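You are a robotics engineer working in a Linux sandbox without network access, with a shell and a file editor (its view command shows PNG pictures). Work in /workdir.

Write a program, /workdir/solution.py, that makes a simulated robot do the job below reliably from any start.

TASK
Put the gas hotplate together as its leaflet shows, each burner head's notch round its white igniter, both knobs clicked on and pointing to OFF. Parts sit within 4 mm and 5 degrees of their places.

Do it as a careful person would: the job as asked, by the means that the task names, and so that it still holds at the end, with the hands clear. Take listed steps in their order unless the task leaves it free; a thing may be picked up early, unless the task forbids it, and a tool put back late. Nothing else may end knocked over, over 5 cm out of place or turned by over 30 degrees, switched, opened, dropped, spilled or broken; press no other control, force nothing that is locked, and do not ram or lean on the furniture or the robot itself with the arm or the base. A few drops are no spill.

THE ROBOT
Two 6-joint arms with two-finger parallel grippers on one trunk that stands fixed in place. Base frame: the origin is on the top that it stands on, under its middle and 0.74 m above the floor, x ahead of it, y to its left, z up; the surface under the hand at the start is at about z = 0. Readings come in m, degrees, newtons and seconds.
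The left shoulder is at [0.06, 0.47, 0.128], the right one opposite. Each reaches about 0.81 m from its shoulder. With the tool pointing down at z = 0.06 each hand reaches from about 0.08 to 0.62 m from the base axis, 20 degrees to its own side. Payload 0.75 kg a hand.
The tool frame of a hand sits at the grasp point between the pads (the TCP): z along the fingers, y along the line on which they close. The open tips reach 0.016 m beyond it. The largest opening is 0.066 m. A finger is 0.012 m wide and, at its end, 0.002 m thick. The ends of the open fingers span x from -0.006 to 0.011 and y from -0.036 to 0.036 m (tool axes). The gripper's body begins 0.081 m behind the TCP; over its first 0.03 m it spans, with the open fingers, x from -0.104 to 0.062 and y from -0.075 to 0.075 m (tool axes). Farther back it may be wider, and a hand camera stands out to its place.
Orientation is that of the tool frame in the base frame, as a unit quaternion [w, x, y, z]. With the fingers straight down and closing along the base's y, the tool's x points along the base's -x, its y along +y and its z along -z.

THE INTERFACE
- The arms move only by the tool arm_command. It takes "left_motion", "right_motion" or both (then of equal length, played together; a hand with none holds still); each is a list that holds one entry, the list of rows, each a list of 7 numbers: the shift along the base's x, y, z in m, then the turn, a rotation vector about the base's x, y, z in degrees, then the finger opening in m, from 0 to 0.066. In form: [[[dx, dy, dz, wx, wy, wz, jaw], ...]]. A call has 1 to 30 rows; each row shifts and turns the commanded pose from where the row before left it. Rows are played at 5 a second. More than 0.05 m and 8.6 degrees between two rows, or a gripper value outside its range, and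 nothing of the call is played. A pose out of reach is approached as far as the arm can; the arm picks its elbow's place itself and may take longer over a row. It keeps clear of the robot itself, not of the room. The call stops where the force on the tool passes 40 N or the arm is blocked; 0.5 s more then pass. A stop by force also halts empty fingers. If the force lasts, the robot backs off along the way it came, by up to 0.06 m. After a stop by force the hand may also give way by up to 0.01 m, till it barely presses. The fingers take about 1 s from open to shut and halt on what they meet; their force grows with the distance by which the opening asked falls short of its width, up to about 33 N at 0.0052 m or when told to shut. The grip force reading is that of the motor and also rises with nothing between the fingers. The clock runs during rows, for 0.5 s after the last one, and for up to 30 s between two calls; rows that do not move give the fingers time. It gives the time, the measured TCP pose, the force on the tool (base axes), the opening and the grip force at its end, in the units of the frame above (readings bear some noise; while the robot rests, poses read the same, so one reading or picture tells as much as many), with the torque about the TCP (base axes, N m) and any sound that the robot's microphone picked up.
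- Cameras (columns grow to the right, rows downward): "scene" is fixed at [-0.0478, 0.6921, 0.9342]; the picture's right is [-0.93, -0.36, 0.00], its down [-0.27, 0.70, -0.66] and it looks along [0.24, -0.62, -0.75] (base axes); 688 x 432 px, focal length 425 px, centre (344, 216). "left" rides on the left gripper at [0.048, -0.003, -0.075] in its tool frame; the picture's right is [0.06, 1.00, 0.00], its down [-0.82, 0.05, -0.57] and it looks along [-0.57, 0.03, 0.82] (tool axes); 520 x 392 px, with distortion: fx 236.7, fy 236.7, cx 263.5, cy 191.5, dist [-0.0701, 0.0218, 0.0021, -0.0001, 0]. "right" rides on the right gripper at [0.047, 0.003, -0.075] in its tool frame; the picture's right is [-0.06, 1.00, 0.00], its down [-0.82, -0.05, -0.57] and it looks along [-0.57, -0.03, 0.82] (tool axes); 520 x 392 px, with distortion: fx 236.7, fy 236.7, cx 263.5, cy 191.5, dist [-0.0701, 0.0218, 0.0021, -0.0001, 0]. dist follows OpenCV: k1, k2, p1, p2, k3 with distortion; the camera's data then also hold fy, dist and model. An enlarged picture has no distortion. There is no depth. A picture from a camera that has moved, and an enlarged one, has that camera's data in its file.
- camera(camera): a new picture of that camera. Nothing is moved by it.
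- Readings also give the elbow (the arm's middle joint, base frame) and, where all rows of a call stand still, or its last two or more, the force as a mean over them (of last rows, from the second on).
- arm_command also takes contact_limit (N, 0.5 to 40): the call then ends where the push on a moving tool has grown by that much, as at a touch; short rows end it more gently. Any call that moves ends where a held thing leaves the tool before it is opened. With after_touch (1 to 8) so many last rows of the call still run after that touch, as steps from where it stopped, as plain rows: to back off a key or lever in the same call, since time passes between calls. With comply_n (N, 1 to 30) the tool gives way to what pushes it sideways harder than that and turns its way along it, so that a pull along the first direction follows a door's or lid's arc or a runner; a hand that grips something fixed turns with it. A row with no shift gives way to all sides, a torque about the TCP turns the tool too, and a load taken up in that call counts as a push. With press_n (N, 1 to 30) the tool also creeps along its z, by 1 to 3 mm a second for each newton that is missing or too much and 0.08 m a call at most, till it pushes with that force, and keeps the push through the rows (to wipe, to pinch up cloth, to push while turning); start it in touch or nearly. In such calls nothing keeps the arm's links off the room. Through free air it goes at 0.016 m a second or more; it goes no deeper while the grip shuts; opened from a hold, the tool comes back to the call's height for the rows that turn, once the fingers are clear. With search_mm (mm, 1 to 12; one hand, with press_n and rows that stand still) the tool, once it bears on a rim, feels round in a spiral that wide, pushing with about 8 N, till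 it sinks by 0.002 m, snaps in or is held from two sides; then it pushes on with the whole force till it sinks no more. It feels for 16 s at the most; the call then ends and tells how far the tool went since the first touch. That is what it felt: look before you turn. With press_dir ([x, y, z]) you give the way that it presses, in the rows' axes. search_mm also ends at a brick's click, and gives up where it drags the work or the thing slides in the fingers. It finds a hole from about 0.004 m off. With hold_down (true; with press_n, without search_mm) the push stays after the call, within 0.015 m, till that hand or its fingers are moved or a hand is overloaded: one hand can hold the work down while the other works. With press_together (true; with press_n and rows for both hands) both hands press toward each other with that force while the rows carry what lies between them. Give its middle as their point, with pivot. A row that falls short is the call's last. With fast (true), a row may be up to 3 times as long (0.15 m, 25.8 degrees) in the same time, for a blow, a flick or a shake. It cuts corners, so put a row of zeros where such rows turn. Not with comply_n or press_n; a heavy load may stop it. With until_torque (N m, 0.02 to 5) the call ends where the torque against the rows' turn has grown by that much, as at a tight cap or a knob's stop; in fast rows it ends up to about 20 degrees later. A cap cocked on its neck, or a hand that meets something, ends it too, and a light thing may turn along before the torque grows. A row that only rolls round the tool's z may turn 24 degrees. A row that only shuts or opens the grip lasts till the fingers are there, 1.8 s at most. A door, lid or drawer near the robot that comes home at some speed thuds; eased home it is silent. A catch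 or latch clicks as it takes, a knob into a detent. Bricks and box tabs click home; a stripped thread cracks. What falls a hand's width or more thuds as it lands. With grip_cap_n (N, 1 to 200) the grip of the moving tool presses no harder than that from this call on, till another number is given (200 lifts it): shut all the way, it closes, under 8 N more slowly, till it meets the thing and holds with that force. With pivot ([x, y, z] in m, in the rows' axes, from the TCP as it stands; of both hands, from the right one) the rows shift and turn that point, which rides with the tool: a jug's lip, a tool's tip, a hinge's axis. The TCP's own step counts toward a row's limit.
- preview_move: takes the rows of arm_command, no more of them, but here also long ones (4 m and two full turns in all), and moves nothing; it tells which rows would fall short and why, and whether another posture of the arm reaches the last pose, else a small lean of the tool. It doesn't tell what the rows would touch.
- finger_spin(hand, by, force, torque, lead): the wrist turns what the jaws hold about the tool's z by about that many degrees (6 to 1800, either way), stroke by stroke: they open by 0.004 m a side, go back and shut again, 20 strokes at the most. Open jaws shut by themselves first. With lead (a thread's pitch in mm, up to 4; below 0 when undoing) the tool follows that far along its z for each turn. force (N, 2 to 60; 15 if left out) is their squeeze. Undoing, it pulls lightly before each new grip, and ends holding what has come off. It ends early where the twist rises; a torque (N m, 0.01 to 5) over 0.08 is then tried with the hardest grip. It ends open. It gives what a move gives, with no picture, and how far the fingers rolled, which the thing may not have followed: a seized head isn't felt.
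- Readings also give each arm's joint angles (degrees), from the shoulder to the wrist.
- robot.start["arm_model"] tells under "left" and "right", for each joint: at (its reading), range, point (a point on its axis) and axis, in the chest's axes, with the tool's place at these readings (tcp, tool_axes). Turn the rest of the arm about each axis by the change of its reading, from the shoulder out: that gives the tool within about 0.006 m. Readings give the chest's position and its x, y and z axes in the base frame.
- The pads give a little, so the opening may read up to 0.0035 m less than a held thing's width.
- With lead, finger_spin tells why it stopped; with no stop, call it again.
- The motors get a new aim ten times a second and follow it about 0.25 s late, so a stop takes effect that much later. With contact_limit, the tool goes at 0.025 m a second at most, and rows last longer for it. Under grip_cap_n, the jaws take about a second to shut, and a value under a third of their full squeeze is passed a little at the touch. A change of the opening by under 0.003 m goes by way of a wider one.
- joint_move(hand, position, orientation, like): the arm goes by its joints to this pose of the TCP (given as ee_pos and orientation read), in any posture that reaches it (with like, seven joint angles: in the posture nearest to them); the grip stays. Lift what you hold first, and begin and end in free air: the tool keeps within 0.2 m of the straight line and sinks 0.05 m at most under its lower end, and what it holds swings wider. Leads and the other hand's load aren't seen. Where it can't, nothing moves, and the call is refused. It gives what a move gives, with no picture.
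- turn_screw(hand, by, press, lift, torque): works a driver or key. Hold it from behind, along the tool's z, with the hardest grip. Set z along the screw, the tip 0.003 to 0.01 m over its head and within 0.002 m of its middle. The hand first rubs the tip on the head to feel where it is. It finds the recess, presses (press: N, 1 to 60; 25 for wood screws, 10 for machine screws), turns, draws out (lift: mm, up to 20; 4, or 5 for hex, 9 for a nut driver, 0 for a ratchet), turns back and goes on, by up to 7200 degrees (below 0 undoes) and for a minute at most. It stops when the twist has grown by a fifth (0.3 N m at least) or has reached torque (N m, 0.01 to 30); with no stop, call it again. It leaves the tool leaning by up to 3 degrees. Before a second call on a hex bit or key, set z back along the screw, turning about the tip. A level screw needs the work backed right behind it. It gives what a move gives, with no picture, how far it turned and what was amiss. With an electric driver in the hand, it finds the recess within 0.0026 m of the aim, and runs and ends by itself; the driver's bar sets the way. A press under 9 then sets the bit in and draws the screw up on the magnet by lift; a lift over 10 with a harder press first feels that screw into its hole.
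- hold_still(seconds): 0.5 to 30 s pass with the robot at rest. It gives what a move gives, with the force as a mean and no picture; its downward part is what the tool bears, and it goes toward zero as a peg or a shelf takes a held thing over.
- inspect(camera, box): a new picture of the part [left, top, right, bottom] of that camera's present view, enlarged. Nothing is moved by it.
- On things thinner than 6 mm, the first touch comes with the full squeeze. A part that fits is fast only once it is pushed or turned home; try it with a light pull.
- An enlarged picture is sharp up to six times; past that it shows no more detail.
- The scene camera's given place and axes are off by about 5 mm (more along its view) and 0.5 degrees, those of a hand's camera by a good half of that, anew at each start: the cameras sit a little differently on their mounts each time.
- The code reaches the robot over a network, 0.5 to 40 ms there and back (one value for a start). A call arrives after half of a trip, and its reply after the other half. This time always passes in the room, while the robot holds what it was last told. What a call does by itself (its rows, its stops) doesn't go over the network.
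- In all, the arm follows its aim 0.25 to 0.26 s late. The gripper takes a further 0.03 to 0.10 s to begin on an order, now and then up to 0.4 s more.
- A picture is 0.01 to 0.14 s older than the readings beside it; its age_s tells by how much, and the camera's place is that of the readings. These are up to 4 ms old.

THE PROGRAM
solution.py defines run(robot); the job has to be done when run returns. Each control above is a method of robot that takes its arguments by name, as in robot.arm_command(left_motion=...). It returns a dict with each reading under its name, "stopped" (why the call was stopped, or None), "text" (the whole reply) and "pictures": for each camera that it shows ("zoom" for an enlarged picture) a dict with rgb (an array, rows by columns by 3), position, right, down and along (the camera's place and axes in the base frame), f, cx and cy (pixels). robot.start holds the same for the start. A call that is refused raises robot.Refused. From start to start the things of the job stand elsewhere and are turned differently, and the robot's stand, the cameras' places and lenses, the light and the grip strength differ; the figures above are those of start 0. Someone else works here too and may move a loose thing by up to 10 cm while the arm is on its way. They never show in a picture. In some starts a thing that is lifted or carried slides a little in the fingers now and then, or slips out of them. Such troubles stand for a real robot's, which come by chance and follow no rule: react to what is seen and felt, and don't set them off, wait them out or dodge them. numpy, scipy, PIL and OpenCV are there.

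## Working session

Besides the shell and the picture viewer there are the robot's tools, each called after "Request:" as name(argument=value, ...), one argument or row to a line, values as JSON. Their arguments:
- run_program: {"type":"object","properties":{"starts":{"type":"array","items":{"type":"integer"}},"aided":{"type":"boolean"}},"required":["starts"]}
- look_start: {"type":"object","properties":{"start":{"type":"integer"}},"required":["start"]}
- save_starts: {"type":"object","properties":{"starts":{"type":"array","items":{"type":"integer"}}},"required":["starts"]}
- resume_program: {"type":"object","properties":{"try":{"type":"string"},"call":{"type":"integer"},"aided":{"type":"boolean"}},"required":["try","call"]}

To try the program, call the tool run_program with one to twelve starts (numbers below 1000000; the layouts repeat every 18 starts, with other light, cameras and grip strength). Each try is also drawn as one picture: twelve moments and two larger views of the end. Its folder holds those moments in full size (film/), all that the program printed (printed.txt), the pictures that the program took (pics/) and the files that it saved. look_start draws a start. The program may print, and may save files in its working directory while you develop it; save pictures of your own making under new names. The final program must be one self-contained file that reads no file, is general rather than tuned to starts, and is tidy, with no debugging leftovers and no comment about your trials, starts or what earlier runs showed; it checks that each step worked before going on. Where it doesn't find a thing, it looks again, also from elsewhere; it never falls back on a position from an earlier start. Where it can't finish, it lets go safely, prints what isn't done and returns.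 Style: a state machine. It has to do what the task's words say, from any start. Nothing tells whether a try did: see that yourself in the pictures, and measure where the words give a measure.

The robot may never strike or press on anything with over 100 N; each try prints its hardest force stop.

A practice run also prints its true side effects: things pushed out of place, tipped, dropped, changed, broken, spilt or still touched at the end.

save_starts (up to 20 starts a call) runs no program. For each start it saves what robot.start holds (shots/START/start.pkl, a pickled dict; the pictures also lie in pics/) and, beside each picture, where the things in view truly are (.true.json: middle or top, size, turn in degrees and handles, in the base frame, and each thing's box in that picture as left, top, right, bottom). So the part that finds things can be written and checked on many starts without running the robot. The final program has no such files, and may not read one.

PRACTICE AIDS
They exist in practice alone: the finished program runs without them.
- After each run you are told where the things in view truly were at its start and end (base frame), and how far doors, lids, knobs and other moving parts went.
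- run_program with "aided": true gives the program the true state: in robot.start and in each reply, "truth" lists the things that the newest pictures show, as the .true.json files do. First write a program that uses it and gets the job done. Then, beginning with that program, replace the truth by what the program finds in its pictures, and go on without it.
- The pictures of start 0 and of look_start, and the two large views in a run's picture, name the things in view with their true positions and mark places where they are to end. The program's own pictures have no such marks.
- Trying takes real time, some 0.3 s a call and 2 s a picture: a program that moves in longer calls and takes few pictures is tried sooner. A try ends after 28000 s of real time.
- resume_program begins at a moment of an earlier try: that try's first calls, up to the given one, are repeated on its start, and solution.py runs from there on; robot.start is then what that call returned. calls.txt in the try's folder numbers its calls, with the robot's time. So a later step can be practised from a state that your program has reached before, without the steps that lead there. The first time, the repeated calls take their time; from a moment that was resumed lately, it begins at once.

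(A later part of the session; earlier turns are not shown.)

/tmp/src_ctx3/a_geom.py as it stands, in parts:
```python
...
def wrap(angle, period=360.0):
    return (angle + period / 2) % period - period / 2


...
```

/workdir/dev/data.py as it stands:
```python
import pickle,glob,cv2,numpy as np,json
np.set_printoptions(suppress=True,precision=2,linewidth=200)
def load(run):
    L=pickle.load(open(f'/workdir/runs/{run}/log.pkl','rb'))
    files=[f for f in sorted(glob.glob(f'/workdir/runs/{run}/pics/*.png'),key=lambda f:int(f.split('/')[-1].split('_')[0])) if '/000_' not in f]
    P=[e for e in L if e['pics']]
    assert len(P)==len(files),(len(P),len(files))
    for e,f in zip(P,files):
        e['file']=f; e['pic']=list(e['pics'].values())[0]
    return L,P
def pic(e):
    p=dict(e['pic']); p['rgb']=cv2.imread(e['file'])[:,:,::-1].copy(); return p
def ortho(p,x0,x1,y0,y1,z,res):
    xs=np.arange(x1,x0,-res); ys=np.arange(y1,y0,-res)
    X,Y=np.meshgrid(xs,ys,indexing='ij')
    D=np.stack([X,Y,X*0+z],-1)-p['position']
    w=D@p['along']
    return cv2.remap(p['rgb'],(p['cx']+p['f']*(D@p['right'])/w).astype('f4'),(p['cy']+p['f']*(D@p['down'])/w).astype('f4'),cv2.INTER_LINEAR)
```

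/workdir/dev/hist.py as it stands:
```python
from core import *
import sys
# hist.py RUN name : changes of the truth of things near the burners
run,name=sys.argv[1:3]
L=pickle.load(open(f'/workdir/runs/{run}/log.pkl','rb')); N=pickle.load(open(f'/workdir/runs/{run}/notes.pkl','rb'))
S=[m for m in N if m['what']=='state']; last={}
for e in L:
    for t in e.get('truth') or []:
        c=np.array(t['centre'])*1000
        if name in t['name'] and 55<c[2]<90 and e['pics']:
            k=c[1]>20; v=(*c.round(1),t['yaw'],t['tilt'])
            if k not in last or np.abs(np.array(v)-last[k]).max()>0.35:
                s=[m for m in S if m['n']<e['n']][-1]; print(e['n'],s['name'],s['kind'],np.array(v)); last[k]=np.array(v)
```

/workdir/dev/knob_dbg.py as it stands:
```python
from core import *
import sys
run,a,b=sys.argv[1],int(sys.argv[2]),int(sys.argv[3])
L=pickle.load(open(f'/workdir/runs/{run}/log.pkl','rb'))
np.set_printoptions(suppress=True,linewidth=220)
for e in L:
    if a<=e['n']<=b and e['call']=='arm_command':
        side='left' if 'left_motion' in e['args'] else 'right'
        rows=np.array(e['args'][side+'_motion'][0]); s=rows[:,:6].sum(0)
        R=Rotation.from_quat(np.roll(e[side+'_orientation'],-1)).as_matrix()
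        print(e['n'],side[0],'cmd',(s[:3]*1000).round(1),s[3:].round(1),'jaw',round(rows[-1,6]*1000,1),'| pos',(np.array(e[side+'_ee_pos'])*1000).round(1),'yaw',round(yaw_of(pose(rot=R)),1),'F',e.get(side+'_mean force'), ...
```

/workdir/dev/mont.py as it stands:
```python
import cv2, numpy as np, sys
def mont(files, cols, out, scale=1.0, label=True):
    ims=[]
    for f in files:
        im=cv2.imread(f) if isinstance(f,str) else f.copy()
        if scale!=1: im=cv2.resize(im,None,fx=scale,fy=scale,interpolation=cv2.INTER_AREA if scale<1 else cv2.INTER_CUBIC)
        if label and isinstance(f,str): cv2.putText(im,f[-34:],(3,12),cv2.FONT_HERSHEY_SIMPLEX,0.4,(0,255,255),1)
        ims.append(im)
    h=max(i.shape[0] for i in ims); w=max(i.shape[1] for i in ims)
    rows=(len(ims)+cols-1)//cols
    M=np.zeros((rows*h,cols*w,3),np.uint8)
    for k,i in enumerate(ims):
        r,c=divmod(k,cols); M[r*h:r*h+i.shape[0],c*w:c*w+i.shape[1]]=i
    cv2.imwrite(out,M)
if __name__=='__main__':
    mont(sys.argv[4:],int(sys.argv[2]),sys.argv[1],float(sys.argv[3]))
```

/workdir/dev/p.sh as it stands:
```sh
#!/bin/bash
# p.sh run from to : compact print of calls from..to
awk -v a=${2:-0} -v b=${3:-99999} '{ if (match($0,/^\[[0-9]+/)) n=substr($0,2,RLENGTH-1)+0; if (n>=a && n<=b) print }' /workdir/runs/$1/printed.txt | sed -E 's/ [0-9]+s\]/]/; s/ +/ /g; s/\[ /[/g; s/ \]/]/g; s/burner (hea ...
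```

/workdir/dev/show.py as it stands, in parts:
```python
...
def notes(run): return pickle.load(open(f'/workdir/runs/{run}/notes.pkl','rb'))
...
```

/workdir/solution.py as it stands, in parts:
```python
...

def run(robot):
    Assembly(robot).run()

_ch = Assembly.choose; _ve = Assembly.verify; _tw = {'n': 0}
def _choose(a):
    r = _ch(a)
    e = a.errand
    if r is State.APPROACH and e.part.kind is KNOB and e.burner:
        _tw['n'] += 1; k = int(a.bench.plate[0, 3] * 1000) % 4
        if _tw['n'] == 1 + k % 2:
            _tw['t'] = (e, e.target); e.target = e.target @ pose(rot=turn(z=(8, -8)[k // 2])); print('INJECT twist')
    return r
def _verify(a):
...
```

```bash
cd /workdir && W=240 dev/p.sh 039_start415 940 1000 | cut -c1-240;  W=200 dev/p.sh 039_start415 1000 1400 | grep -E "meas head|CHECK" | cut -c1-150; cd dev; python3 hist.py 039_start415 cap; python3 knob_dbg.py 039_start415 965 994 | cut -c1-190
```

```text
[948] lower 21.0/2 18.9/2 16.4/1 13.7/2 12.0/2 11.5/2 7.5/2 6.9/2 5.2/2 0.4/0 0.3/1 stray 1.22
[956] rise 0.0/2 1.5/-6 2.8/-7 3.6/-6 9.7/-6 17.1/-7 24.1/-7 stray 1.95
[957] load grate True sup 0.9 0.9 1 at [139. -38. 23.4] d [-0.2 0.8 -0. -0.1 0.2 -0.] | T [1.1 1. -0.6] yaw 0.3 tilt 0
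[957] grip vs plan [0.1 0. -0.3 0.5 -0.1 0.2] gap 40.0
[957] CARRY
[959] ALIGN
[961] load grate True sup 0.76 0.76 1 at [372.3 74.9 129.4] d [0.3 0.3 -0.1 0. -0.2 -0.1] | T [0.8 1.6 -0.6] yaw -0.2 tilt 2
[961] grip vs plan [-0.2 -0.2 -0.2 0.7 -0.1 0.3] gap 40.0
[961] bearings True 1 sup 0.9 356 [0.1 -0.69 0.25 0.06 0.11 -0.06]
[967] load grate True sup 0.75 0.75 1 at [370.8 73.6 76.] d [-0. -0.2 0.1 -0. 0. -0.1] | T [0.8 0.6 -1.] yaw -0.4 tilt 0
[967] grip vs plan [-0. -0.2 -0.3 0.6 -0.1 0.4] gap 40.0
[967] bearings True 1 sup 0.89 330 [0.24 0.11 0.13 0. 0.05 0.24]
[972] load grate True sup 0.78 0.78 1 at [371.3 74.3 66.4] d [0. 0.1 -0. 0.1 -0. -0.] | T [1.2 1.3 -0.6] yaw 0.1 tilt 0
[972] grip vs plan [-0.1 -0.3 -0.3 0.6 -0.1 0.4] gap 40.0
[972] bearings True 1 sup 0.88 296 [0.15 0.09 -0.08 0.02 0.04 -0.04]
[972] miss [-0.29 -0.12 -9.75 0.04 0.08 -0.04] gap 40.0
[972] INSERT
[983] lower 13.4/-2 12.9/-1 8.2/-3 7.7/-2 7.3/-2 5.6/-1 4.3/7 stray 0.98
[983] miss [0.96 -0.1 -0.12 -0.19 -0.17 -0.16] gap 40.0
[983] RELEASE
[987] rise 0.0/0 3.3/-1 10.3/-3 stray 1.11
[993] rise 0.0/-3 1.8/-3 5.4/-3 11.6/-3 22.9/-3 29.8/-2 stray 1.17
[993] VERIFY
[995] bearings True 1 sup 0.89 198 [-0.05 -0.02 -0.21 0. -0.03 -0.12]
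[996] meas grate sup 0.81 343 at [370.1 75.3 56.4] yaw -179.9 tilt 0.4 d [-1. 1.1 -0.1 -0.1 0.4 0.1] | T [1.2 1.3 -0.6] yaw 0.1 tilt 0
[996] off target [-1. 1.1 -0.1 -0.1 0.4 0.1] seated 1
[996] CHOOSE
[997] plate moved False sup 0.75 1441 [0.61 1.15 -1.12 0.14 -0.13 0.03]
[997] CHECK
[1000] bearings True 1 sup 0.86 209 [0.16 -0.09 0.49 -0.06 -0.02 0.03]
[1003] meas head sup 1.0 58 at [371.8 74.4 61.7] yaw -1.7 tilt 0.8 d [0.9 -0.7 0.2 0.7 0.3 0.] | T [1.8 1.2 -0.3] yaw 2.3 tilt 0
[1009] meas head sup 0.94 51 at [372.1 74.6 60.5] yaw 0.6 tilt 0.7 d [1.2 -0.5 -1. -0.7 0.4 2.4] | T [2.2 1.7 -1.5] yaw 4.6 tilt 0
[1016] meas head sup 0.77 81 at [371.7 74.2 61.4] yaw -4.3 tilt 0.7 d [0.8 -0.8 -0.1 0.5 0.5 -2.6] | T [1.8 1.1 -0.6] yaw -0.3 tilt 0
[1023] meas head sup 0.98 55 at [371.8 -101.6 60.5] yaw 0.7 tilt 0.9 d [0. -0.2 -0.7 -0.7 0.4 0.1] | T [1.9 1.5 -1.5] yaw -0.3 tilt 0
[1029] meas head sup 1.0 52 at [371.7 -102. 61.] yaw 0.5 tilt 0.4 d [-0. -0.6 -0.2 0. 0.1 -0.2] | T [1.8 0.9 -1.] yaw -0.5 tilt 0
[1036] meas head sup 0.9 79 at [371.7 -101.4 61.4] yaw 0.6 tilt 0.7 d [-0.1 0.1 0.2 -0.8 -0.6 -0.1] | T [1.6 1.7 -0.6] yaw -0.4 tilt 0
[1339] CHECK
[1345] meas head sup 1.0 54 at [371.8 74.4 61.5] yaw -0.5 tilt 0.7 d [-0.2 -0.1 -0.1 0.6 0.3 0.] | T [1.8 1.3 -0.5] yaw 3.5 tilt 0
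[1352] meas head sup 0.98 52 at [372. 74.5 60.7] yaw -0.6 tilt 0.6 d [0.1 0. -0.9 -0.5 0.5 -0.1] | T [2.1 1.6 -1.3] yaw 3.4 tilt 0
[1360] meas head sup 0.85 72 at [371.8 74.3 60.9] yaw -4.3 tilt 0.7 d [-0.1 -0.2 -0.6 0.6 0.3 -3.8] | T [1.9 1.1 -1.1] yaw -0.3 tilt 0
[1368] meas head sup 1.0 54 at [371.8 -101.6 60.6] yaw 0.5 tilt 0.6 d [0.1 0.1 -0.6 -0.7 0. -0.] | T [1.8 1.5 -1.4] yaw -0.5 tilt 0
[1375] meas head sup 1.0 51 at [371.8 -102. 61.] yaw 0.4 tilt 0.4 d [0.1 -0.4 -0.2 -0.1 0.1 -0.1] | T [1.9 1. -1.] yaw -0.6 tilt 0
[1383] meas head sup 0.91 79 at [371.5 -101.5 61.3] yaw 0.6 tilt 0.8 d [-0.2 0.1 0.1 -0.9 -0.5 0.] | T [1.5 1.6 -0.7] yaw -0.4 tilt 0
688 verify burner cap [ 371. -102.   84.  -47.    0.]
758 verify burner cap [369.  75.  84. 152.   0.]
995 verify grate [372.  73.  84. 150.   0.]
965 l cmd [ 0.6  0.4 -2. ] [-0.  -0.   0.2] jaw 0.0 | pos [321.2  80.  120.1] yaw -91.5 F [0.64, -1.68, -1.44] T [0.15, 0.26, -0.02] gap 40.0 23.8 
968 l cmd [ 0.1  0.1 -5.5] [ 0.  -0.   0.1] jaw 0.0 | pos [321.   80.2 117.5] yaw -91.1 F [0.4, -0.78, -1.16] T [0.14, 0.27, -0.01] gap 40.0 24.1 
969 l cmd [ 0.1  0.  -3.9] [ 0.1 -0.1 -0.1] jaw 0.0 | pos [321.   80.6 113.2] yaw -91.1 F [0.38, -0.24, -1.35] T [0.12, 0.29, -0.01] gap 40.0 23.4 
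970 l cmd [ 0.2 -0.3 -1.2] [-0.  -0.1 -0.1] jaw 0.0 | pos [321.4  80.1 110.2] yaw -91.1 F [0.15, -0.04, -1.33] T [0.15, 0.26, -0.02] gap 40.0 23.9 
973 l cmd [-0.4 -0.   0.1] [ 0.   0.1 -0. ] jaw 0.0 | pos [321.3  80.2 109.9] yaw -91.1 F [-0.91, 1.46, -2.32] T [0.09, 0.23, -0.01] gap 40.0 23.6 
974 l cmd [-0.2 -0.2 -2.9] [ 0.  0. -0.] jaw 0.0 | pos [322.   79.5 109.4] yaw -91.2 F [0.4, -0.46, -1.19] T [0.15, 0.28, 0.01] gap 40.0 24.0 
975 l cmd [-0.6  0.5 -1.9] [0.2 0.1 0. ] jaw 0.0 | pos [321.3  80.2 104.7] yaw -91.1 F [-1.03, 2.42, -2.97] T [-0.13, 0.1, -0.02] gap 40.0 24.0 
976 l cmd [ 0.   0.  -1.8] [ 0. -0.  0.] jaw 0.0 | pos [321.2  80.3 104.2] yaw -91.1 F [-0.87, 1.11, -2.38] T [0.04, 0.22, -0.01] gap 40.0 23.8 
977 l cmd [ 0.   0.  -1.8] [ 0. -0.  0.] jaw 0.0 | pos [321.   80.2 103.8] yaw -91.1 F [0.03, 0.33, -1.55] T [0.07, 0.24, -0.04] gap 40.0 24.3 
978 l cmd [ 0.   0.  -1.8] [ 0. -0.  0.] jaw 0.0 | pos [320.9  79.4 102.1] yaw -91.1 F [0.47, -0.34, -1.21] T [0.15, 0.28, 0.01] gap 40.0 24.0 
979 l cmd [ 0.   0.  -1.8] [ 0. -0.  0.] jaw 0.0 | pos [320.5  79.8 100.8] yaw -91.0 F [1.31, -0.69, 6.68] T [0.11, 0.48, 0.01] gap 40.0 24.0 
980 l cmd [-0.   0.   1.2] [-0. -0.  0.] jaw 0.0 | pos [320.5  79.8 100.8] yaw -91.0 F [0.09, 0.81, 5.22] T [0.05, 0.41, 0.01] gap 40.0 24.2 
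981 l cmd [-0.   0.   1.2] [-0. -0.  0.] jaw 0.0 | pos [320.5  79.8 100.8] yaw -91.0 F [-0.23, 1.89, 2.9] T [-0.07, 0.27, 0.0] gap 40.0 23.9 
982 l cmd [-0.   0.   1.2] [-0. -0.  0.] jaw 0.0 | pos [320.5  79.8 100.8] yaw -91.0 F [-0.31, 0.68, 1.69] T [-0.07, 0.24, 0.02] gap 40.0 24.0 
983 l cmd [-0.   0.   1.2] [-0. -0.  0.] jaw 0.0 | pos [320.4  79.8 100.8] yaw -91.0 F [-0.67, 0.98, -1.83] T [-0.22, 0.09, -0.01] gap 40.0 24.1 
984 l cmd [-3.1  0.5  0.1] [0.5 0.4 0.1] jaw 0.0 | pos [320.4  81.1 100.8] yaw -91.0 F [2.87, -1.46, -1.32] T [-0.04, 0.2, -0.01] gap 40.0 24.3 
985 l cmd [0. 0. 0.] [0. 0. 0.] jaw 43.5 | pos [319.2  80.6 100.7] yaw -91.0 F [1.61, -1.67, 0.29] T [-0.06, -0.07, 0.03] gap 43.8 0.0 
986 l cmd [ 1.8 -2.8 16.5] [-1.7 -1.1 -0. ] jaw 43.5 | pos [319.2  79.7 104. ] yaw -91.0 F [1.52, -2.48, -1.11] T [0.14, 0.07, 0.0] gap 43.8 0.1 
987 l cmd [0.  1.  8.3] [-0.4 -0.2 -0. ] jaw 43.5 | pos [319.1  79.5 111. ] yaw -91.0 F [0.47, -0.24, -3.22] T [-0.15, -0.12, -0.01] gap 43.8 0.0 
988 l cmd [0. 0. 0.] [0. 0. 0.] jaw 52.0 | pos [318.7  79.  111.8] yaw -90.8 F [0.2, -0.62, -2.61] T [-0.14, -0.1, -0.01] gap 51.9 0.0 
989 l cmd [-0.1  0.1  2.5] [-0.1 -0.  -0. ] jaw 52.0 | pos [318.9  79.3 113.6] yaw -91.0 F [-0.03, -0.31, -3.09] T [-0.13, -0.13, -0.03] gap 51.9 0.1 
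990 l cmd [-0.6 -0.4  3.3] [-0.2  0.1  0.3] jaw 52.0 | pos [318.8  79.3 117.2] yaw -91.0 F [0.24, -0.08, -3.36] T [-0.13, -0.09, 0.0] gap 51.9 0.0 
991 l cmd [-0.3 -0.1  5.8] [-0.2  0.   0.1] jaw 52.0 | pos [318.4  79.4 123.4] yaw -90.9 F [0.48, -0.42, -3.05] T [-0.13, -0.07, 0.02] gap 51.9 0.2 
992 l cmd [-0.2 -0.  10.2] [ 0.2  0.3 -0.2] jaw 52.0 | pos [318.8  78.4 134.7] yaw -90.8 F [-0.44, 0.23, -3.01] T [-0.12, -0.12, -0.02] gap 51.9 0.0 
993 l cmd [-0.6  0.8  7.1] [ 0.2 -0.4 -0.3] jaw 52.0 | pos [319.6  78.8 141.6] yaw -91.0 F [0.89, -0.89, -2.31] T [0.0, 0.02, 0.03] gap 51.9 0.0 
994 l cmd [-1.   0.9 25. ] [-0.   0.1 -0.2] jaw 66.0 | pos [318.2  79.1 167.1] yaw -91.1 F [0.61, 0.03, -2.9] T [-0.11, -0.12, -0.03] gap 66.0 0.1 
```

```bash
cd /workdir/dev && cat > headturn.py <<'E'
from core import *
import glob,collections
# changes of seated heads/caps by later steps
out=collections.defaultdict(list)
for d in sorted(glob.glob('/workdir/runs/0[123]*_start*')):
    if int(d.split('/')[-1][:3])<20: continue
    try: L=pickle.load(open(d+'/log.pkl','rb')); N=pickle.load(open(d+'/notes.pkl','rb'))
    except Exception: continue
    S=[m for m in N if m['what']=='state' and m['name']=='release']; last={}; py=None
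    for e in L:
        for t in e.get('truth') or []:
            c=np.array(t['centre'])*1000
            if 'gas' in t['name']: py=c
            for name,z in (('head',72),('cap',84)):
              if name in t['name'] and abs(c[2]-z)<1.1 and e['pics'] and py is not None and abs(c[0]-py[0]-21.5)<4:
                k=(name,c[1]>py[1]); s=[m for m in S if m['n']<e['n']]
                if not s: continue
                if k not in last:
                    if name=='head': out['first head'].append((t['yaw']+90,d[-12:],e['n']))
                elif abs(wrap(t['yaw']-last[k]))>0.5: out[name+' by '+s[-1]['kind']].append((wrap(t['yaw']-last[k]),d[-12:],e['n']))
                last[k]=t['yaw']
    for k,v in last.items():
        if k[0]=='head': out['end head'].append((v+90,d[-12:],0))
for k,v in out.items():
    print(k,sorted(collections.Counter(float(x[0]) for x in v).items()))
    if 'by' in k: print('   ',[x for x in v if abs(x[0])>1.5][:30])
E
python3 headturn.py
```

```text
first head [(-2.0, 11), (-1.0, 32), (0.0, 84), (1.0, 30), (2.0, 4), (3.0, 1)]
cap by grate [(-3.0, 2), (-2.0, 9), (-1.0, 10), (1.0, 9), (2.0, 1), (3.0, 2)]
    [(-2.0, '/020_start49', 930), (-2.0, '021_start102', 901), (-2.0, '021_start107', 688), (-2.0, '021_start108', 840), (-2.0, '023_start104', 983), (-2.0, '023_start142', 987), (2.0, '024_start144', 1047), (3.0, '025_start122', 963), (-2.0, '028_start213', 836), (3.0, '028_start214', 1010), (-2.0, '028_start216', 789), (-3.0, '037_start375', 877), (-3.0, '039_start366', 827), (-2.0, '039_start415', 995)]
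end head [(-4.0, 1), (-3.0, 2), (-2.0, 12), (-1.0, 41), (0.0, 72), (1.0, 28), (2.0, 5), (4.0, 1)]
head by grate [(-3.0, 1), (-2.0, 7), (-1.0, 12), (1.0, 7), (2.0, 2)]
    [(-2.0, '/020_start49', 930), (-2.0, '021_start102', 901), (-2.0, '021_start107', 688), (2.0, '021_start107', 834), (-2.0, '021_start108', 840), (-2.0, '023_start104', 983), (2.0, '025_start122', 963), (-2.0, '028_start216', 789), (-2.0, '039_start366', 827), (-3.0, '039_start415', 995)]
head by burner cap [(-1.0, 9), (1.0, 8)]
    []
cap by burner cap [(-4.0, 1), (15.0, 1)]
    [(15.0, '028_start214', 820), (-4.0, '039_start426', 774)]
head by knob [(-1.0, 1)]
    []
```

```bash
cd /workdir && cat > dev/replay.py <<'E'
import pickle,sys
L=pickle.load(open('/workdir/runs/039_start415/log.pkl','rb'))
C={e['n']:e['args']['left_motion'][0] for e in L if 973<=e['n']<=994}
open('/workdir/solution.py','w').write('C='+repr(C)+'''
def run(robot):
    def go(n,jaw=None,scale=1,**k):
        rows=[[v*scale for v in r[:6]]+[r[6] if jaw is None else jaw/1000] for r in C[n]]
        return rows_(rows,n,**k)
    def rows_(rows,n='',**k):
        r=robot.arm_command(left_motion=[rows],**k)
        if n=='' or n>982: print(n,r['time'],r['left_ee_pos'],r.get('left_mean force'),r['left_finger_gap'],r['left_gripper_force'])
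    def look(tag):
        r=robot.camera(camera='left')
        print(tag,[(t['name'][-5:],t['centre'],t['yaw']) for t in r['truth'] if abs(t['centre'][1]-.073)<.01 and 'pan' not in t['name']])
'''+''.join('    '+l+'\n' for l in sys.stdin.read().splitlines()))
E
python3 dev/replay.py <<'E'
look('before')
for n in range(973,984): go(n)
look('lowered')
go(984); look('nudged')
go(985); look('opened')
go(986); go(987); look('risen')
go(988); look('wide')
E
```

```text
(no output)
```

Request:
resume_program(
  try="039_start415",
  call=972,
  aided=true,
)

```text
start 415: the program ran to its end; ended at 1297 s after 22 calls; force stops 0; side effects: none; picture: runs/040_start415/film.png
truly, at the start (base frame, m): drip pan middle [0.353, 0.302, 0.01], turned -95.0 degrees; burner head middle [0.589, 0.374, 0.01], turned 69.0 degrees; burner cap middle [0.393, 0.465, 0.008], turned -163.0 degrees; small grate middle [0.415, -0.302, 0.021], turned -105.0 degrees; drip pan middle [0.085, 0.225, 0.01], turned -148.0 degrees; burner head middle [0.193, 0.447, 0.01], turned 179.0 degrees; burner cap middle [0.52, -0.456, 0.008], turned -92.0 degrees; small grate middle [0.081, -0.244, 0.021], turned -2.0 degrees; red knob middle [0.256, -0.409, 0.014], turned 8.0 degrees; red knob middle [0.362, -0.561, 0.014], turned -179.0 degrees; gas hotplate middle [0.349, -0.015, 0.039], turned -90.0 degrees; hotplate leaflet middle [0.644, -0.049, 0.133], turned -92.0 degrees
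truly, at the end (base frame, m): drip pan middle [0.37, 0.073, 0.063], turned -93.0 degrees; burner head middle [0.371, 0.073, 0.072], turned -94.0 degrees; burner cap middle [0.372, 0.073, 0.084], turned 150.0 degrees; small grate middle [0.369, 0.073, 0.078], turned 0.0 degrees; drip pan middle [0.371, -0.102, 0.063], turned -56.0 degrees; burner head middle [0.37, -0.103, 0.072], turned -89.0 degrees; burner cap middle [0.371, -0.102, 0.084], turned -47.0 degrees; small grate middle [0.369, -0.104, 0.078], turned 0.0 degrees; red knob middle [0.256, -0.409, 0.014], turned 8.0 degrees; red knob middle [0.362, -0.561, 0.014], turned -179.0 degrees; gas hotplate middle [0.349, -0.015, 0.039], turned -90.0 degrees; coffee filter ring middle [0.355, -0.845, 0.013], turned -90.0 degrees; hotplate leaflet middle [0.644, -0.049, 0.133], turned -92.0 degrees; coffee basket middle [0.405, -0.965, 0.023], turned -90.0 degrees
before [(' head', [0.37, 0.074, 0.072], -91.0), ('r cap', [0.369, 0.075, 0.084], 152.0), ('grate', [0.37, 0.073, 0.088], 0.0)]
983 1289.3 [0.3206, 0.0797, 0.1007] [-0.84, 0.99, -1.6] 0.0399 23.8
lowered [(' head', [0.37, 0.074, 0.072], -91.0), ('r cap', [0.369, 0.075, 0.084], 152.0), ('grate', [0.369, 0.073, 0.078], 0.0)]
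984 1290.5 [0.3205, 0.0798, 0.1008] [5.11, -6.09, 3.5] 0.0399 23.9
nudged [(' head', [0.37, 0.074, 0.072], -91.0), ('r cap', [0.369, 0.075, 0.084], 152.0), ('grate', [0.369, 0.073, 0.078], 0.0)]
985 1292.6 [0.3197, 0.0798, 0.1008] [-1.47, 2.16, -1.04] 0.0438 0.1
opened [(' head', [0.371, 0.073, 0.072], -94.0), ('r cap', [0.372, 0.073, 0.084], 150.0), ('grate', [0.369, 0.073, 0.078], 0.0)]
986 1294.0 [0.3191, 0.0795, 0.1032] [0.14, 0.21, -3.0] 0.0438 0.1
987 1295.3 [0.319, 0.0795, 0.1113] [0.33, 0.03, -3.04] 0.0438 0.0
risen [(' head', [0.371, 0.073, 0.072], -94.0), ('r cap', [0.372, 0.073, 0.084], 150.0), ('grate', [0.369, 0.073, 0.078], 0.0)]
988 1296.8 [0.3187, 0.0789, 0.1125] [0.98, -1.47, -2.24] 0.0521 0.1
wide [(' head', [0.371, 0.073, 0.072], -94.0), ('r cap', [0.372, 0.073, 0.084], 150.0), ('grate', [0.369, 0.073, 0.078], 0.0)]
```

```bash
cd /workdir && python3 dev/replay.py <<'E'
for n in range(973,985): go(n)
go(985,41.3); look('opened')
go(986,41.3); go(987,41.3); look('risen')
go(988); look('wide')
E
```

```text
(no output)
```

Request:
resume_program(
  try="039_start415",
  call=972,
  aided=true,
)

```text
start 415: the program ran to its end; ended at 1296 s after 19 calls; force stops 0; side effects: none; picture: runs/041_start415/film.png
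truly, at the start (base frame, m): drip pan middle [0.353, 0.302, 0.01], turned -95.0 degrees; burner head middle [0.589, 0.374, 0.01], turned 69.0 degrees; burner cap middle [0.393, 0.465, 0.008], turned -163.0 degrees; small grate middle [0.415, -0.302, 0.021], turned -105.0 degrees; drip pan middle [0.085, 0.225, 0.01], turned -148.0 degrees; burner head middle [0.193, 0.447, 0.01], turned 179.0 degrees; burner cap middle [0.52, -0.456, 0.008], turned -92.0 degrees; small grate middle [0.081, -0.244, 0.021], turned -2.0 degrees; red knob middle [0.256, -0.409, 0.014], turned 8.0 degrees; red knob middle [0.362, -0.561, 0.014], turned -179.0 degrees; gas hotplate middle [0.349, -0.015, 0.039], turned -90.0 degrees; hotplate leaflet middle [0.644, -0.049, 0.133], turned -92.0 degrees
truly, at the end (base frame, m): drip pan middle [0.37, 0.073, 0.063], turned -93.0 degrees; burner head middle [0.37, 0.073, 0.072], turned -93.0 degrees; burner cap middle [0.372, 0.073, 0.084], turned 151.0 degrees; small grate middle [0.369, 0.074, 0.078], turned 0.0 degrees; drip pan middle [0.371, -0.102, 0.063], turned -56.0 degrees; burner head middle [0.37, -0.103, 0.072], turned -89.0 degrees; burner cap middle [0.371, -0.102, 0.084], turned -47.0 degrees; small grate middle [0.369, -0.104, 0.078], turned 0.0 degrees; red knob middle [0.256, -0.409, 0.014], turned 8.0 degrees; red knob middle [0.362, -0.561, 0.014], turned -179.0 degrees; gas hotplate middle [0.349, -0.015, 0.039], turned -90.0 degrees; coffee filter ring middle [0.355, -0.845, 0.013], turned -90.0 degrees; hotplate leaflet middle [0.644, -0.049, 0.133], turned -92.0 degrees; coffee basket middle [0.405, -0.965, 0.023], turned -90.0 degrees
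983 1289.3 [0.3206, 0.0794, 0.1007] [-0.21, 0.69, -1.78] 0.0401 24.0
984 1290.4 [0.3205, 0.0811, 0.1007] [2.74, -1.74, -0.47] 0.0401 24.4
985 1291.7 [0.3199, 0.0808, 0.1008] [2.24, -1.48, -0.22] 0.0415 1.0
opened [(' head', [0.37, 0.073, 0.072], -93.0), ('r cap', [0.372, 0.073, 0.084], 151.0), ('grate', [0.369, 0.074, 0.078], 0.0)]
986 1293.1 [0.32, 0.0803, 0.1024] [1.6, -0.01, -3.23] 0.0415 1.0
987 1294.4 [0.3197, 0.08, 0.1116] [0.84, 0.18, -3.25] 0.0414 0.0
risen [(' head', [0.37, 0.073, 0.072], -93.0), ('r cap', [0.372, 0.073, 0.084], 151.0), ('grate', [0.369, 0.074, 0.078], 0.0)]
988 1295.9 [0.3192, 0.0794, 0.1123] [0.14, -0.26, -3.05] 0.0524 0.0
wide [(' head', [0.37, 0.073, 0.072], -93.0), ('r cap', [0.372, 0.073, 0.084], 151.0), ('grate', [0.369, 0.074, 0.078], 0.0)]
```

```bash
cd /workdir && python3 dev/replay.py <<'E'
for n in range(973,985): go(n)
go(985,35.0); go(985,38.2); look('eased')
go(985,41.3); look('opened')
go(986,41.3); go(987,41.3); look('risen')
go(988); look('wide')
E
```

```text
(no output)
```

Request:
resume_program(
  try="039_start415",
  call=972,
  aided=true,
)

```text
start 415: the program ran to its end; ended at 1299 s after 22 calls; force stops 0; side effects: none; picture: runs/042_start415/film.png
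truly, at the start (base frame, m): drip pan middle [0.353, 0.302, 0.01], turned -95.0 degrees; burner head middle [0.589, 0.374, 0.01], turned 69.0 degrees; burner cap middle [0.393, 0.465, 0.008], turned -163.0 degrees; small grate middle [0.415, -0.302, 0.021], turned -105.0 degrees; drip pan middle [0.085, 0.225, 0.01], turned -148.0 degrees; burner head middle [0.193, 0.447, 0.01], turned 179.0 degrees; burner cap middle [0.52, -0.456, 0.008], turned -92.0 degrees; small grate middle [0.081, -0.244, 0.021], turned -2.0 degrees; red knob middle [0.256, -0.409, 0.014], turned 8.0 degrees; red knob middle [0.362, -0.561, 0.014], turned -179.0 degrees; gas hotplate middle [0.349, -0.015, 0.039], turned -90.0 degrees; hotplate leaflet middle [0.644, -0.049, 0.133], turned -92.0 degrees
truly, at the end (base frame, m): drip pan middle [0.37, 0.073, 0.063], turned -93.0 degrees; burner head middle [0.37, 0.073, 0.072], turned -94.0 degrees; burner cap middle [0.372, 0.073, 0.084], turned 151.0 degrees; small grate middle [0.369, 0.074, 0.078], turned 0.0 degrees; drip pan middle [0.371, -0.102, 0.063], turned -56.0 degrees; burner head middle [0.37, -0.103, 0.072], turned -89.0 degrees; burner cap middle [0.371, -0.102, 0.084], turned -47.0 degrees; small grate middle [0.369, -0.104, 0.078], turned 0.0 degrees; red knob middle [0.256, -0.409, 0.014], turned 8.0 degrees; red knob middle [0.362, -0.561, 0.014], turned -179.0 degrees; gas hotplate middle [0.349, -0.015, 0.039], turned -90.0 degrees; coffee filter ring middle [0.355, -0.845, 0.013], turned -90.0 degrees; hotplate leaflet middle [0.644, -0.049, 0.133], turned -92.0 degrees; coffee basket middle [0.405, -0.965, 0.023], turned -90.0 degrees
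983 1289.3 [0.3205, 0.0801, 0.1006] [-1.09, 1.0, -1.75] 0.0401 24.5
984 1290.4 [0.3205, 0.0801, 0.1007] [4.48, -5.68, 3.25] 0.0401 24.0
985 1292.6 [0.3205, 0.0801, 0.1008] [-0.99, 2.24, -3.19] 0.0401 23.4
985 1293.9 [0.3205, 0.0801, 0.1008] [-1.15, 2.0, -3.02] 0.0405 8.2
eased [(' head', [0.37, 0.074, 0.072], -91.0), ('r cap', [0.369, 0.075, 0.084], 152.0), ('grate', [0.369, 0.073, 0.078], 0.0)]
985 1295.2 [0.3199, 0.0797, 0.1006] [0.09, -0.2, -0.15] 0.0417 0.4
opened [(' head', [0.37, 0.073, 0.072], -94.0), ('r cap', [0.372, 0.073, 0.084], 151.0), ('grate', [0.369, 0.073, 0.078], 0.0)]
986 1296.6 [0.3197, 0.0799, 0.104] [0.84, 0.64, -3.46] 0.0418 0.5
987 1297.9 [0.319, 0.0805, 0.1124] [0.34, -0.08, -2.78] 0.0417 0.0
risen [(' head', [0.37, 0.073, 0.072], -94.0), ('r cap', [0.372, 0.073, 0.084], 151.0), ('grate', [0.369, 0.074, 0.078], 0.0)]
988 1299.4 [0.3187, 0.0799, 0.1136] [0.22, -0.35, -3.1] 0.0518 0.1
wide [(' head', [0.37, 0.073, 0.072], -94.0), ('r cap', [0.372, 0.073, 0.084], 151.0), ('grate', [0.369, 0.074, 0.078], 0.0)]
```

```bash
cd /workdir && python3 dev/replay.py <<'E'
for n in range(973,984): go(n)
go(985,39.9); look('eased')
go(986,39.9); look('r1'); go(987,39.9); look('risen')
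go(988); look('wide')
E
```

```text
(no output)
```

Request:
resume_program(
  try="039_start415",
  call=972,
  aided=true,
)

```text
start 415: the program ran to its end; ended at 1295 s after 19 calls; force stops 0; side effects: none; picture: runs/043_start415/film.png
truly, at the start (base frame, m): drip pan middle [0.353, 0.302, 0.01], turned -95.0 degrees; burner head middle [0.589, 0.374, 0.01], turned 69.0 degrees; burner cap middle [0.393, 0.465, 0.008], turned -163.0 degrees; small grate middle [0.415, -0.302, 0.021], turned -105.0 degrees; drip pan middle [0.085, 0.225, 0.01], turned -148.0 degrees; burner head middle [0.193, 0.447, 0.01], turned 179.0 degrees; burner cap middle [0.52, -0.456, 0.008], turned -92.0 degrees; small grate middle [0.081, -0.244, 0.021], turned -2.0 degrees; red knob middle [0.256, -0.409, 0.014], turned 8.0 degrees; red knob middle [0.362, -0.561, 0.014], turned -179.0 degrees; gas hotplate middle [0.349, -0.015, 0.039], turned -90.0 degrees; hotplate leaflet middle [0.644, -0.049, 0.133], turned -92.0 degrees
truly, at the end (base frame, m): drip pan middle [0.37, 0.073, 0.063], turned -93.0 degrees; burner head middle [0.37, 0.073, 0.072], turned -93.0 degrees; burner cap middle [0.372, 0.073, 0.084], turned 153.0 degrees; small grate middle [0.369, 0.073, 0.078], turned 0.0 degrees; drip pan middle [0.371, -0.102, 0.063], turned -56.0 degrees; burner head middle [0.37, -0.103, 0.072], turned -89.0 degrees; burner cap middle [0.371, -0.102, 0.084], turned -47.0 degrees; small grate middle [0.369, -0.104, 0.078], turned 0.0 degrees; red knob middle [0.256, -0.409, 0.014], turned 8.0 degrees; red knob middle [0.362, -0.561, 0.014], turned -179.0 degrees; gas hotplate middle [0.349, -0.015, 0.039], turned -90.0 degrees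; coffee filter ring middle [0.355, -0.845, 0.013], turned -90.0 degrees; hotplate leaflet middle [0.644, -0.049, 0.133], turned -92.0 degrees; coffee basket middle [0.405, -0.965, 0.023], turned -90.0 degrees
983 1289.3 [0.3206, 0.0794, 0.1007] [-0.21, 0.69, -1.78] 0.0401 24.0
985 1290.7 [0.3206, 0.0797, 0.1007] [-0.65, -0.17, -0.2] 0.0403 7.4
eased [(' head', [0.37, 0.073, 0.072], -94.0), ('r cap', [0.372, 0.073, 0.084], 151.0), ('grate', [0.369, 0.073, 0.078], 0.0)]
986 1291.7 [0.3204, 0.0796, 0.1015] None 0.0404 0.8
r1 [(' head', [0.37, 0.073, 0.072], -94.0), ('r cap', [0.372, 0.073, 0.084], 153.0), ('grate', [0.369, 0.073, 0.078], 0.0)]
987 1293.5 [0.3205, 0.08, 0.1018] [2.13, -3.48, -0.04] 0.0404 1.0
risen [(' head', [0.37, 0.073, 0.072], -93.0), ('r cap', [0.372, 0.073, 0.084], 153.0), ('grate', [0.369, 0.073, 0.078], 0.0)]
988 1295.0 [0.3198, 0.0808, 0.1016] [2.16, -3.66, 0.18] 0.0523 0.0
wide [(' head', [0.37, 0.073, 0.072], -93.0), ('r cap', [0.372, 0.073, 0.084], 153.0), ('grate', [0.369, 0.073, 0.078], 0.0)]
```

```bash
cd /workdir && python3 dev/replay.py <<'E'
for n in range(973,985): go(n)
rows_([[0]*6+[j/1000] for j in (35,37,38,39,39.5,40,40.5,41,41.5,42,42.5,43,43.3,43.5,43.5,43.5)]); look('ramped')
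go(986); go(987); look('risen')
E
```

```text
(no output)
```

Request:
resume_program(
  try="039_start415",
  call=972,
  aided=true,
)

```text
start 415: the program ran to its end; ended at 1297 s after 17 calls; force stops 0; side effects: none; picture: runs/044_start415/film.png
truly, at the start (base frame, m): drip pan middle [0.353, 0.302, 0.01], turned -95.0 degrees; burner head middle [0.589, 0.374, 0.01], turned 69.0 degrees; burner cap middle [0.393, 0.465, 0.008], turned -163.0 degrees; small grate middle [0.415, -0.302, 0.021], turned -105.0 degrees; drip pan middle [0.085, 0.225, 0.01], turned -148.0 degrees; burner head middle [0.193, 0.447, 0.01], turned 179.0 degrees; burner cap middle [0.52, -0.456, 0.008], turned -92.0 degrees; small grate middle [0.081, -0.244, 0.021], turned -2.0 degrees; red knob middle [0.256, -0.409, 0.014], turned 8.0 degrees; red knob middle [0.362, -0.561, 0.014], turned -179.0 degrees; gas hotplate middle [0.349, -0.015, 0.039], turned -90.0 degrees; hotplate leaflet middle [0.644, -0.049, 0.133], turned -92.0 degrees
truly, at the end (base frame, m): drip pan middle [0.37, 0.073, 0.063], turned -93.0 degrees; burner head middle [0.37, 0.073, 0.072], turned -93.0 degrees; burner cap middle [0.372, 0.073, 0.084], turned 151.0 degrees; small grate middle [0.369, 0.074, 0.078], turned 0.0 degrees; drip pan middle [0.371, -0.102, 0.063], turned -56.0 degrees; burner head middle [0.37, -0.103, 0.072], turned -89.0 degrees; burner cap middle [0.371, -0.102, 0.084], turned -47.0 degrees; small grate middle [0.369, -0.104, 0.078], turned 0.0 degrees; red knob middle [0.256, -0.409, 0.014], turned 8.0 degrees; red knob middle [0.362, -0.561, 0.014], turned -179.0 degrees; gas hotplate middle [0.349, -0.015, 0.039], turned -90.0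 degrees; coffee filter ring middle [0.355, -0.845, 0.013], turned -90.0 degrees; hotplate leaflet middle [0.644, -0.049, 0.133], turned -92.0 degrees; coffee basket middle [0.405, -0.965, 0.023], turned -90.0 degrees
983 1289.3 [0.3206, 0.0794, 0.1007] [-0.21, 0.69, -1.78] 0.0401 24.0
984 1290.4 [0.3205, 0.0811, 0.1007] [2.74, -1.74, -0.47] 0.0401 24.4
 1294.5 [0.3196, 0.081, 0.1006] [2.27, -2.28, 0.05] 0.0429 0.1
ramped [(' head', [0.37, 0.073, 0.072], -93.0), ('r cap', [0.372, 0.073, 0.084], 151.0), ('grate', [0.369, 0.074, 0.078], 0.0)]
986 1295.9 [0.3197, 0.0793, 0.1046] [-0.14, 0.58, -2.89] 0.0429 0.0
987 1297.2 [0.3193, 0.08, 0.112] [-0.23, -0.09, -3.15] 0.0429 0.0
risen [(' head', [0.37, 0.073, 0.072], -93.0), ('r cap', [0.372, 0.073, 0.084], 151.0), ('grate', [0.369, 0.074, 0.078], 0.0)]
```

```bash
cd /workdir && cp dev/final_029.py solution.py && cat src/g_find.py && sed -n '/^class Fit/,$p' src/d_view.py && cat src/b_shape.py | sed -n '/^class Shape/,$p' && cat dev/remeasure.py dev/data.py
```

```text
# --------------------------------------------------------------------------
# Finding and measuring things
# --------------------------------------------------------------------------

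WORKTOP = np.array([[-80.0, -720.0], [800.0, 720.0]])
LYING = (10, 10, 2, 0.3, 0.3, 6)    # spread of a pose that rests on a level
LOOSE = (4, 4, 4, 4, 4, 4)          # spread of a pose that may be askew


class Overhead:
    """A view redrawn as seen square to a plane, in which to search for outlines that lie flat."""

    def __init__(self, view, grain, plane, low, high):
        self.view, self.grain, self.plane, self.fields = view, grain, plane, {}
        self.grid = np.dstack(np.meshgrid(*[np.arange(a, b, grain, dtype=np.float32)
                                            for a, b in zip(low, high)]))
        scale = view.scale_at(view.on_level(view.size / 2, plane[2, 3])[0])
        self.tone = cv2.GaussianBlur(view.tone, (0, 0), max(0.4 * grain * scale, 0.3))

    @classmethod
    def of_worktop(cls, view, grain):
        seen = view.on_level(block((0, view.size[0]), (0, view.size[1]), (0,))[:, :2], 0)
        seen = np.vstack([seen, view.on_level(view.project(seen), 110)])[:, :2]
        low = np.clip(seen.min(0), WORKTOP[0], WORKTOP[1] - 50)
        return cls(view, grain, np.eye(4), low, np.clip(seen.max(0), low + 50, WORKTOP[1]))

    def field(self, z):
        if z not in self.fields:
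            view = self.view
            pixels = view.project_plane(self.plane @ pose((0, 0, z)), self.grid)
            field = edge_field(view.sample(self.tone, pixels))
            self.fields[z] = field * view.free(pixels)[..., None]
        return self.fields[z]

    def search(self, plan, level, yaws, least, count):
        """Up to count (score, pose) of an outline that stands on a level, best first."""
        plan = np.vstack(plan)
        best = np.full(self.grid.shape[:2], -1, np.float32)
        best_yaw = np.zeros_like(best)
        for yaw in yaws:
            rot, score = turn(z=yaw)[:2, :2], 0
            for z in np.unique(plan[:, 2]):
                edges = plan[plan[:, 2] == z]
                normals = (edges[:, 3:5] @ rot.T)[:, ::-1] * [1, -1]
                score += len(edges) / len(plan) * match(
                    self.field(level + z), edges[:, :2] @ rot.T / self.grain, normals)
            score = cv2.GaussianBlur(score, (0, 0), 0.7)
            best_yaw[score > best] = yaw
            best = np.maximum(best, score)
        found = []
        while len(found) < count and best.max() > least:
            _, score, _, (col, row) = cv2.minMaxLoc(best)
            place = pose((*self.grid[row, col], level), turn(z=best_yaw[row, col]))
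            found.append((score, self.plane @ place))
            cv2.circle(best, (col, row), int(np.abs(plan[:, :2]).max() / self.grain), -1, -1)
        return found


def search_askew(view, kind, near, reach):
    """Poses, the likeliest first, in which a part may lie at any slant and height near a place."""
    grain = min(kind.radius / 15, 2.4)
    half = np.full(2, reach + kind.radius)
    yaws = range(0, 90, 5) if kind is GRATE else (0,)
    found = []
    for slant in range(0, 34 if kind is GRATE else 56, 11):
        for bearing in np.linspace(0, 360, max(slant // 2, 1), endpoint=False):
            plane = pose((*near[:2], 50), turn(z=bearing) @ turn(y=slant))
            overhead = Overhead(view, grain, plane, -half, half)
            depth = 50 + 0.7 * reach * np.sin(np.radians(slant))
            for level in np.arange(-depth, depth, 13).round():
                found += overhead.search(kind.plan, level, yaws, 0.15, 3)
    return [frame for _, frame in sorted(found, key=lambda entry: -entry[0])]


def around(kind, frame, margin):
    """Points that enclose a part."""
    return apply(frame, drum(kind.radius + margin, 0, kind.height))


def redness(view, frame):
    """The share of red where a knob's skirt would be."""
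    pixels = view.project(apply(frame, circle(13, 12, 24)[:, :3]))
    red, green, blue = view.sample(view.rgb, pixels[None])[0].astype(float).T
    free = view.free(pixels)
    return np.sum((red > 1.9 * np.maximum(green, blue)) & free) / max(free.sum(), 1)


def facing(view, kind, frame):
    """The frame turned about its axis to where the part's marks show best."""
    marks = Shape([kind.marks], kind.shape.solid, [])
    width = max(0.6 * view.scale_at(frame[:3, 3]), 1.0)

    def score(turned):
        _, points, pixels, normals = view.outline(marks, turned)
        if not len(points):
            return 0.0
        offset, clarity = view.edges_across(pixels, normals, int(2 * width) + 1)
        return (clarity * np.exp(-0.5 * (offset / width) ** 2)).max(1).sum()

    return max((frame @ pose(rot=turn(z=yaw)) for yaw in range(0, 360, 3)), key=score)


def measure(view, kind, guess, reach, spread, turned=False):
    """Fits a part that is within reach mm of a guess; if turned, it may point any way."""
    fits = []
    if not kind.period:
        spread = (*spread[:5], 0.01)
    for start in (guess, view.slide(kind.shape, guess, reach)[0]):
        middle = apply(start, (0, 0, kind.height / 2))
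        level = apply(guess, (0, 0, kind.height / 2))[2]
        start = pose(view.on_level(view.project(middle), level)[0] - middle) @ start
        if turned and kind.marks is not None:
            centred = Fit([view], kind.shape, start, spread).frame
            start = facing(view, kind, centred)
        fits.append(Fit([view], kind.shape, start, spread))
    best = max(fits, key=lambda fit: fit.support).frame
    ray = best[:3, 3] - view.frame[:3, 3]
    for start in (guess, pose(-0.03 * ray) @ best, pose(0.03 * ray) @ best):
        fits.append(Fit([view], kind.shape, start, spread, slack=0.5))
    return max(fits, key=lambda fit: fit.support)


def measure_tipped(view, kind, guess, reach, pivot):
    """Fits a part that may have tipped about a pivot: far about its y, less so about its x."""
    best = measure(view, kind, guess, reach, LOOSE)
    near, far = np.arange(-20, 21, 5), np.arange(30, 61, 10)
    for swing in sorted(block(near, np.r_[near, far, -far], (0,)), key=norm)[1:]:
        if best.support > 0.74:
            break
        fit = measure(view, kind, pivot @ pose(rot=turn(*swing)) @ inv(pivot) @ guess, 6, LOOSE)
        if fit.support > best.support + 0.05 and fit.count > 50:
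            best = fit
    return best


def measure_load(arm, kind):
    """Measures how a part sits in a hand, where it may have slid or swung; gives the view."""
    view = arm.look(around(kind, arm.tool @ arm.grip, 8))
    fit = measure_tipped(view, kind, arm.tool @ arm.grip, 8, arm.tool @ pose(FINGERTIP - (0, 0, 3)))
    if fit.support < 0.6:
        return None
    arm.grip = inv(arm.tool) @ fit.frame
    return view


def measure_fingers(sights):
    """The pose of the fingers on which their (view, shape) at several openings agree, or None."""
    def fits_from(start):
        return [Fit([view], shape, np.eye(4), (5, 5, 5, 0.1, 0.1, 0.3), 0.6, start)
                for view, shape in sights]

    starts = [view.slide(shape, pose(depth * view.frame[:3, 2]), 14)[0]
              for view, shape in sights for depth in range(-15, 16, 3)]
    fits = max(map(fits_from, starts), key=lambda fits: sum(fit.support for fit in fits))
    shifts = np.array([between(np.eye(4), fit.frame) for fit in fits])
    if min(fit.support for fit in fits) < 0.75 or np.ptp(shifts, axis=0).max() > 4:
        return None
    return moved(np.eye(4), np.median(shifts, axis=0))


def in_place(kind, frame, seat, most_twist):
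    """Whether a part's pose is that of its seat. Glare on its rim can make it seem too low."""
    off = frame[:3, 3] - seat[:3, 3]
    twist = abs(wrap(yaw_of(frame) - yaw_of(seat), kind.period)) if kind.period else 0
    return (norm(off[:2]) < 3.3 and -5.5 < off[2] < 2.2 and twist < most_twist
            and tilt_of(frame) < (6 if kind is CAP else 4))


def believable(view, kind, fit):
    """Whether a fit has found a part of this kind, seen well enough to be sure."""
    eye = view.frame[:3, 3] - fit.frame[:3, 3]
    in_view = view.free(view.project(around(kind, fit.frame, 0))).mean()
    if fit.count < (60 if in_view > 0.6 else 200) or unit(eye)[2] < 0.55:
        return False
    return fit.support > 0.68 and (redness(view, fit.frame) > 0.5) == (kind is KNOB)


class Fit:
    """The pose at which a shape lies on the edges in some views.

    guess and spread (standard deviations of its shift and turn) hold what the
    edges leave open; slack is how far (mm) an edge may be from its start.
    """

    def __init__(self, views, shape, guess, spread, slack=2.0, start=None):
        self.frame = guess if start is None else start
        self.support, self.count, self.info = 0.0, 0, np.zeros((6, 6))
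        prior = np.diag(1 / np.square(np.array(spread, float)))
        for stage in (1.0, 0.6, 0.35, 0.2, 0.0, 0.0):
            found = [self._search(view, shape, slack * stage) for view in views]
            found = [edges for edges in found if edges]
            if not found:
                self.support, self.count = 0.0, 0
                return
            for _ in range(4):
                rows, miss, weight, hit = map(np.concatenate, zip(*map(self._equations, found)))
                self.info = rows.T @ (rows * weight[:, None])
                pull = rows.T @ (weight * miss) - prior @ between(guess, self.frame)
                self.frame = moved(self.frame, np.linalg.solve(self.info + prior, pull))
            self.support, self.count = float(hit.mean()), len(hit)

    def _search(self, view, shape, slack):
        _, points, pixels, normals = view.outline(shape, self.frame)
        if len(points) < 12:
            return None
        scale = view.scale_at(apply(self.frame, points.mean(0)))
        width = max(slack * scale, 0.15 * scale, 0.8)
        offset, clarity = view.edges_across(pixels, normals, int(2.5 * width) + 2)
        return view, points, pixels, normals, offset, clarity, width

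    def _equations(self, found):
        view, points, pixels, normals, offset, clarity, width = found
        places = apply(self.frame, points)
        now = view.project(places)
        apart = offset - np.sum((now - pixels) * normals, axis=1, keepdims=True)
        likely = clarity * np.exp(-0.5 * (apart / width) ** 2)
        total = likely.sum(1)
        inward = -np.sum(normals * (now - view.centre), axis=1) / view.f
        slope = np.c_[normals, inward] @ view.frame[:3, :3].T * view.f / view.local(places)[:, 2:]
        rows = np.c_[slope, np.radians(np.cross(places - self.frame[:3, 3], slope))]
        miss = (likely * apart).sum(1) / (total + 1e-9)
        return rows, miss, total / (total + 0.15) / width ** 2, likely.max(1) > 0.25


class Shape:
    """Edges, solid (signed distance of x, y, z) and convex pieces of one kind of thing."""

    RAY = np.r_[0, 0.5, np.arange(1, 12), np.arange(12, 46, 1.5)].astype(np.float32)

    def __init__(self, edges, solid, hulls):
        edges = np.vstack(edges)
        far_side = edges[edges[:, 6] > 0] * [1, 1, 1, 1, 1, 1, -1]
        self.edges = np.vstack([edges, far_side])
        self.solid = solid
        self.hulls = hulls
        self.points = np.vstack([self.edges[::3, :3], *hulls])

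    def contour(self, eye):
        """Every edge sample, the rounded ones put where they are seen from the eye."""
        points, tangents = self.edges[:, :3], self.edges[:, 3:6]
        return points + self.edges[:, 6:] * unit(np.cross(tangents, eye - points)), tangents

    def shows(self, points, eye):
        start = points.T.astype(np.float32)[:, :, None]
        way = unit(eye - points).T.astype(np.float32)[:, :, None]
        return self.solid(*(start + way * self.RAY)).min(axis=1) > -0.15


from show import *
name=sys.argv[1]
for run in sys.argv[2:]:
    L,P=load(run)
    for m in notes(run):
        if m['what']=='measure' and name in m['kind']:
            v=view_of(L,m['view'],m['frame']); k=KN[m['kind']]; f=measure(v,k,m['guess'],m['reach'],m['spread'],m['turned'])
            T=[t for t in L[m['view']-1].get('truth',[]) if k.name in t['name']]; c=apply(f.frame,(0,0,k.height/2))
            d=min((c-np.array(t['centre'])*1000 for t in T),key=norm,default=np.full(3,999.))
            if max(f.support,m['support'])>.45: print(run,m['view'],f"{m['support']:.2f} -> {f.support:.2f} n {f.count} tilt {tilt_of(f.frame):.1f}",d.round(1),believable(v,k,f))
import pickle,glob,cv2,numpy as np,json
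np.set_printoptions(suppress=True,precision=2,linewidth=200)
def load(run):
    L=pickle.load(open(f'/workdir/runs/{run}/log.pkl','rb'))
    files=[f for f in sorted(glob.glob(f'/workdir/runs/{run}/pics/*.png'),key=lambda f:int(f.split('/')[-1].split('_')[0])) if '/000_' not in f]
    P=[e for e in L if e['pics']]
    assert len(P)==len(files),(len(P),len(files))
    for e,f in zip(P,files):
        e['file']=f; e['pic']=list(e['pics'].values())[0]
    return L,P
def pic(e):
    p=dict(e['pic']); p['rgb']=cv2.imread(e['file'])[:,:,::-1].copy(); return p
def ortho(p,x0,x1,y0,y1,z,res):
    xs=np.arange(x1,x0,-res); ys=np.arange(y1,y0,-res)
    X,Y=np.meshgrid(xs,ys,indexing='ij')
    D=np.stack([X,Y,X*0+z],-1)-p['position']
    w=D@p['along']
    return cv2.remap(p['rgb'],(p['cx']+p['f']*(D@p['right'])/w).astype('f4'),(p['cy']+p['f']*(D@p['down'])/w).astype('f4'),cv2.INTER_LINEAR)
```

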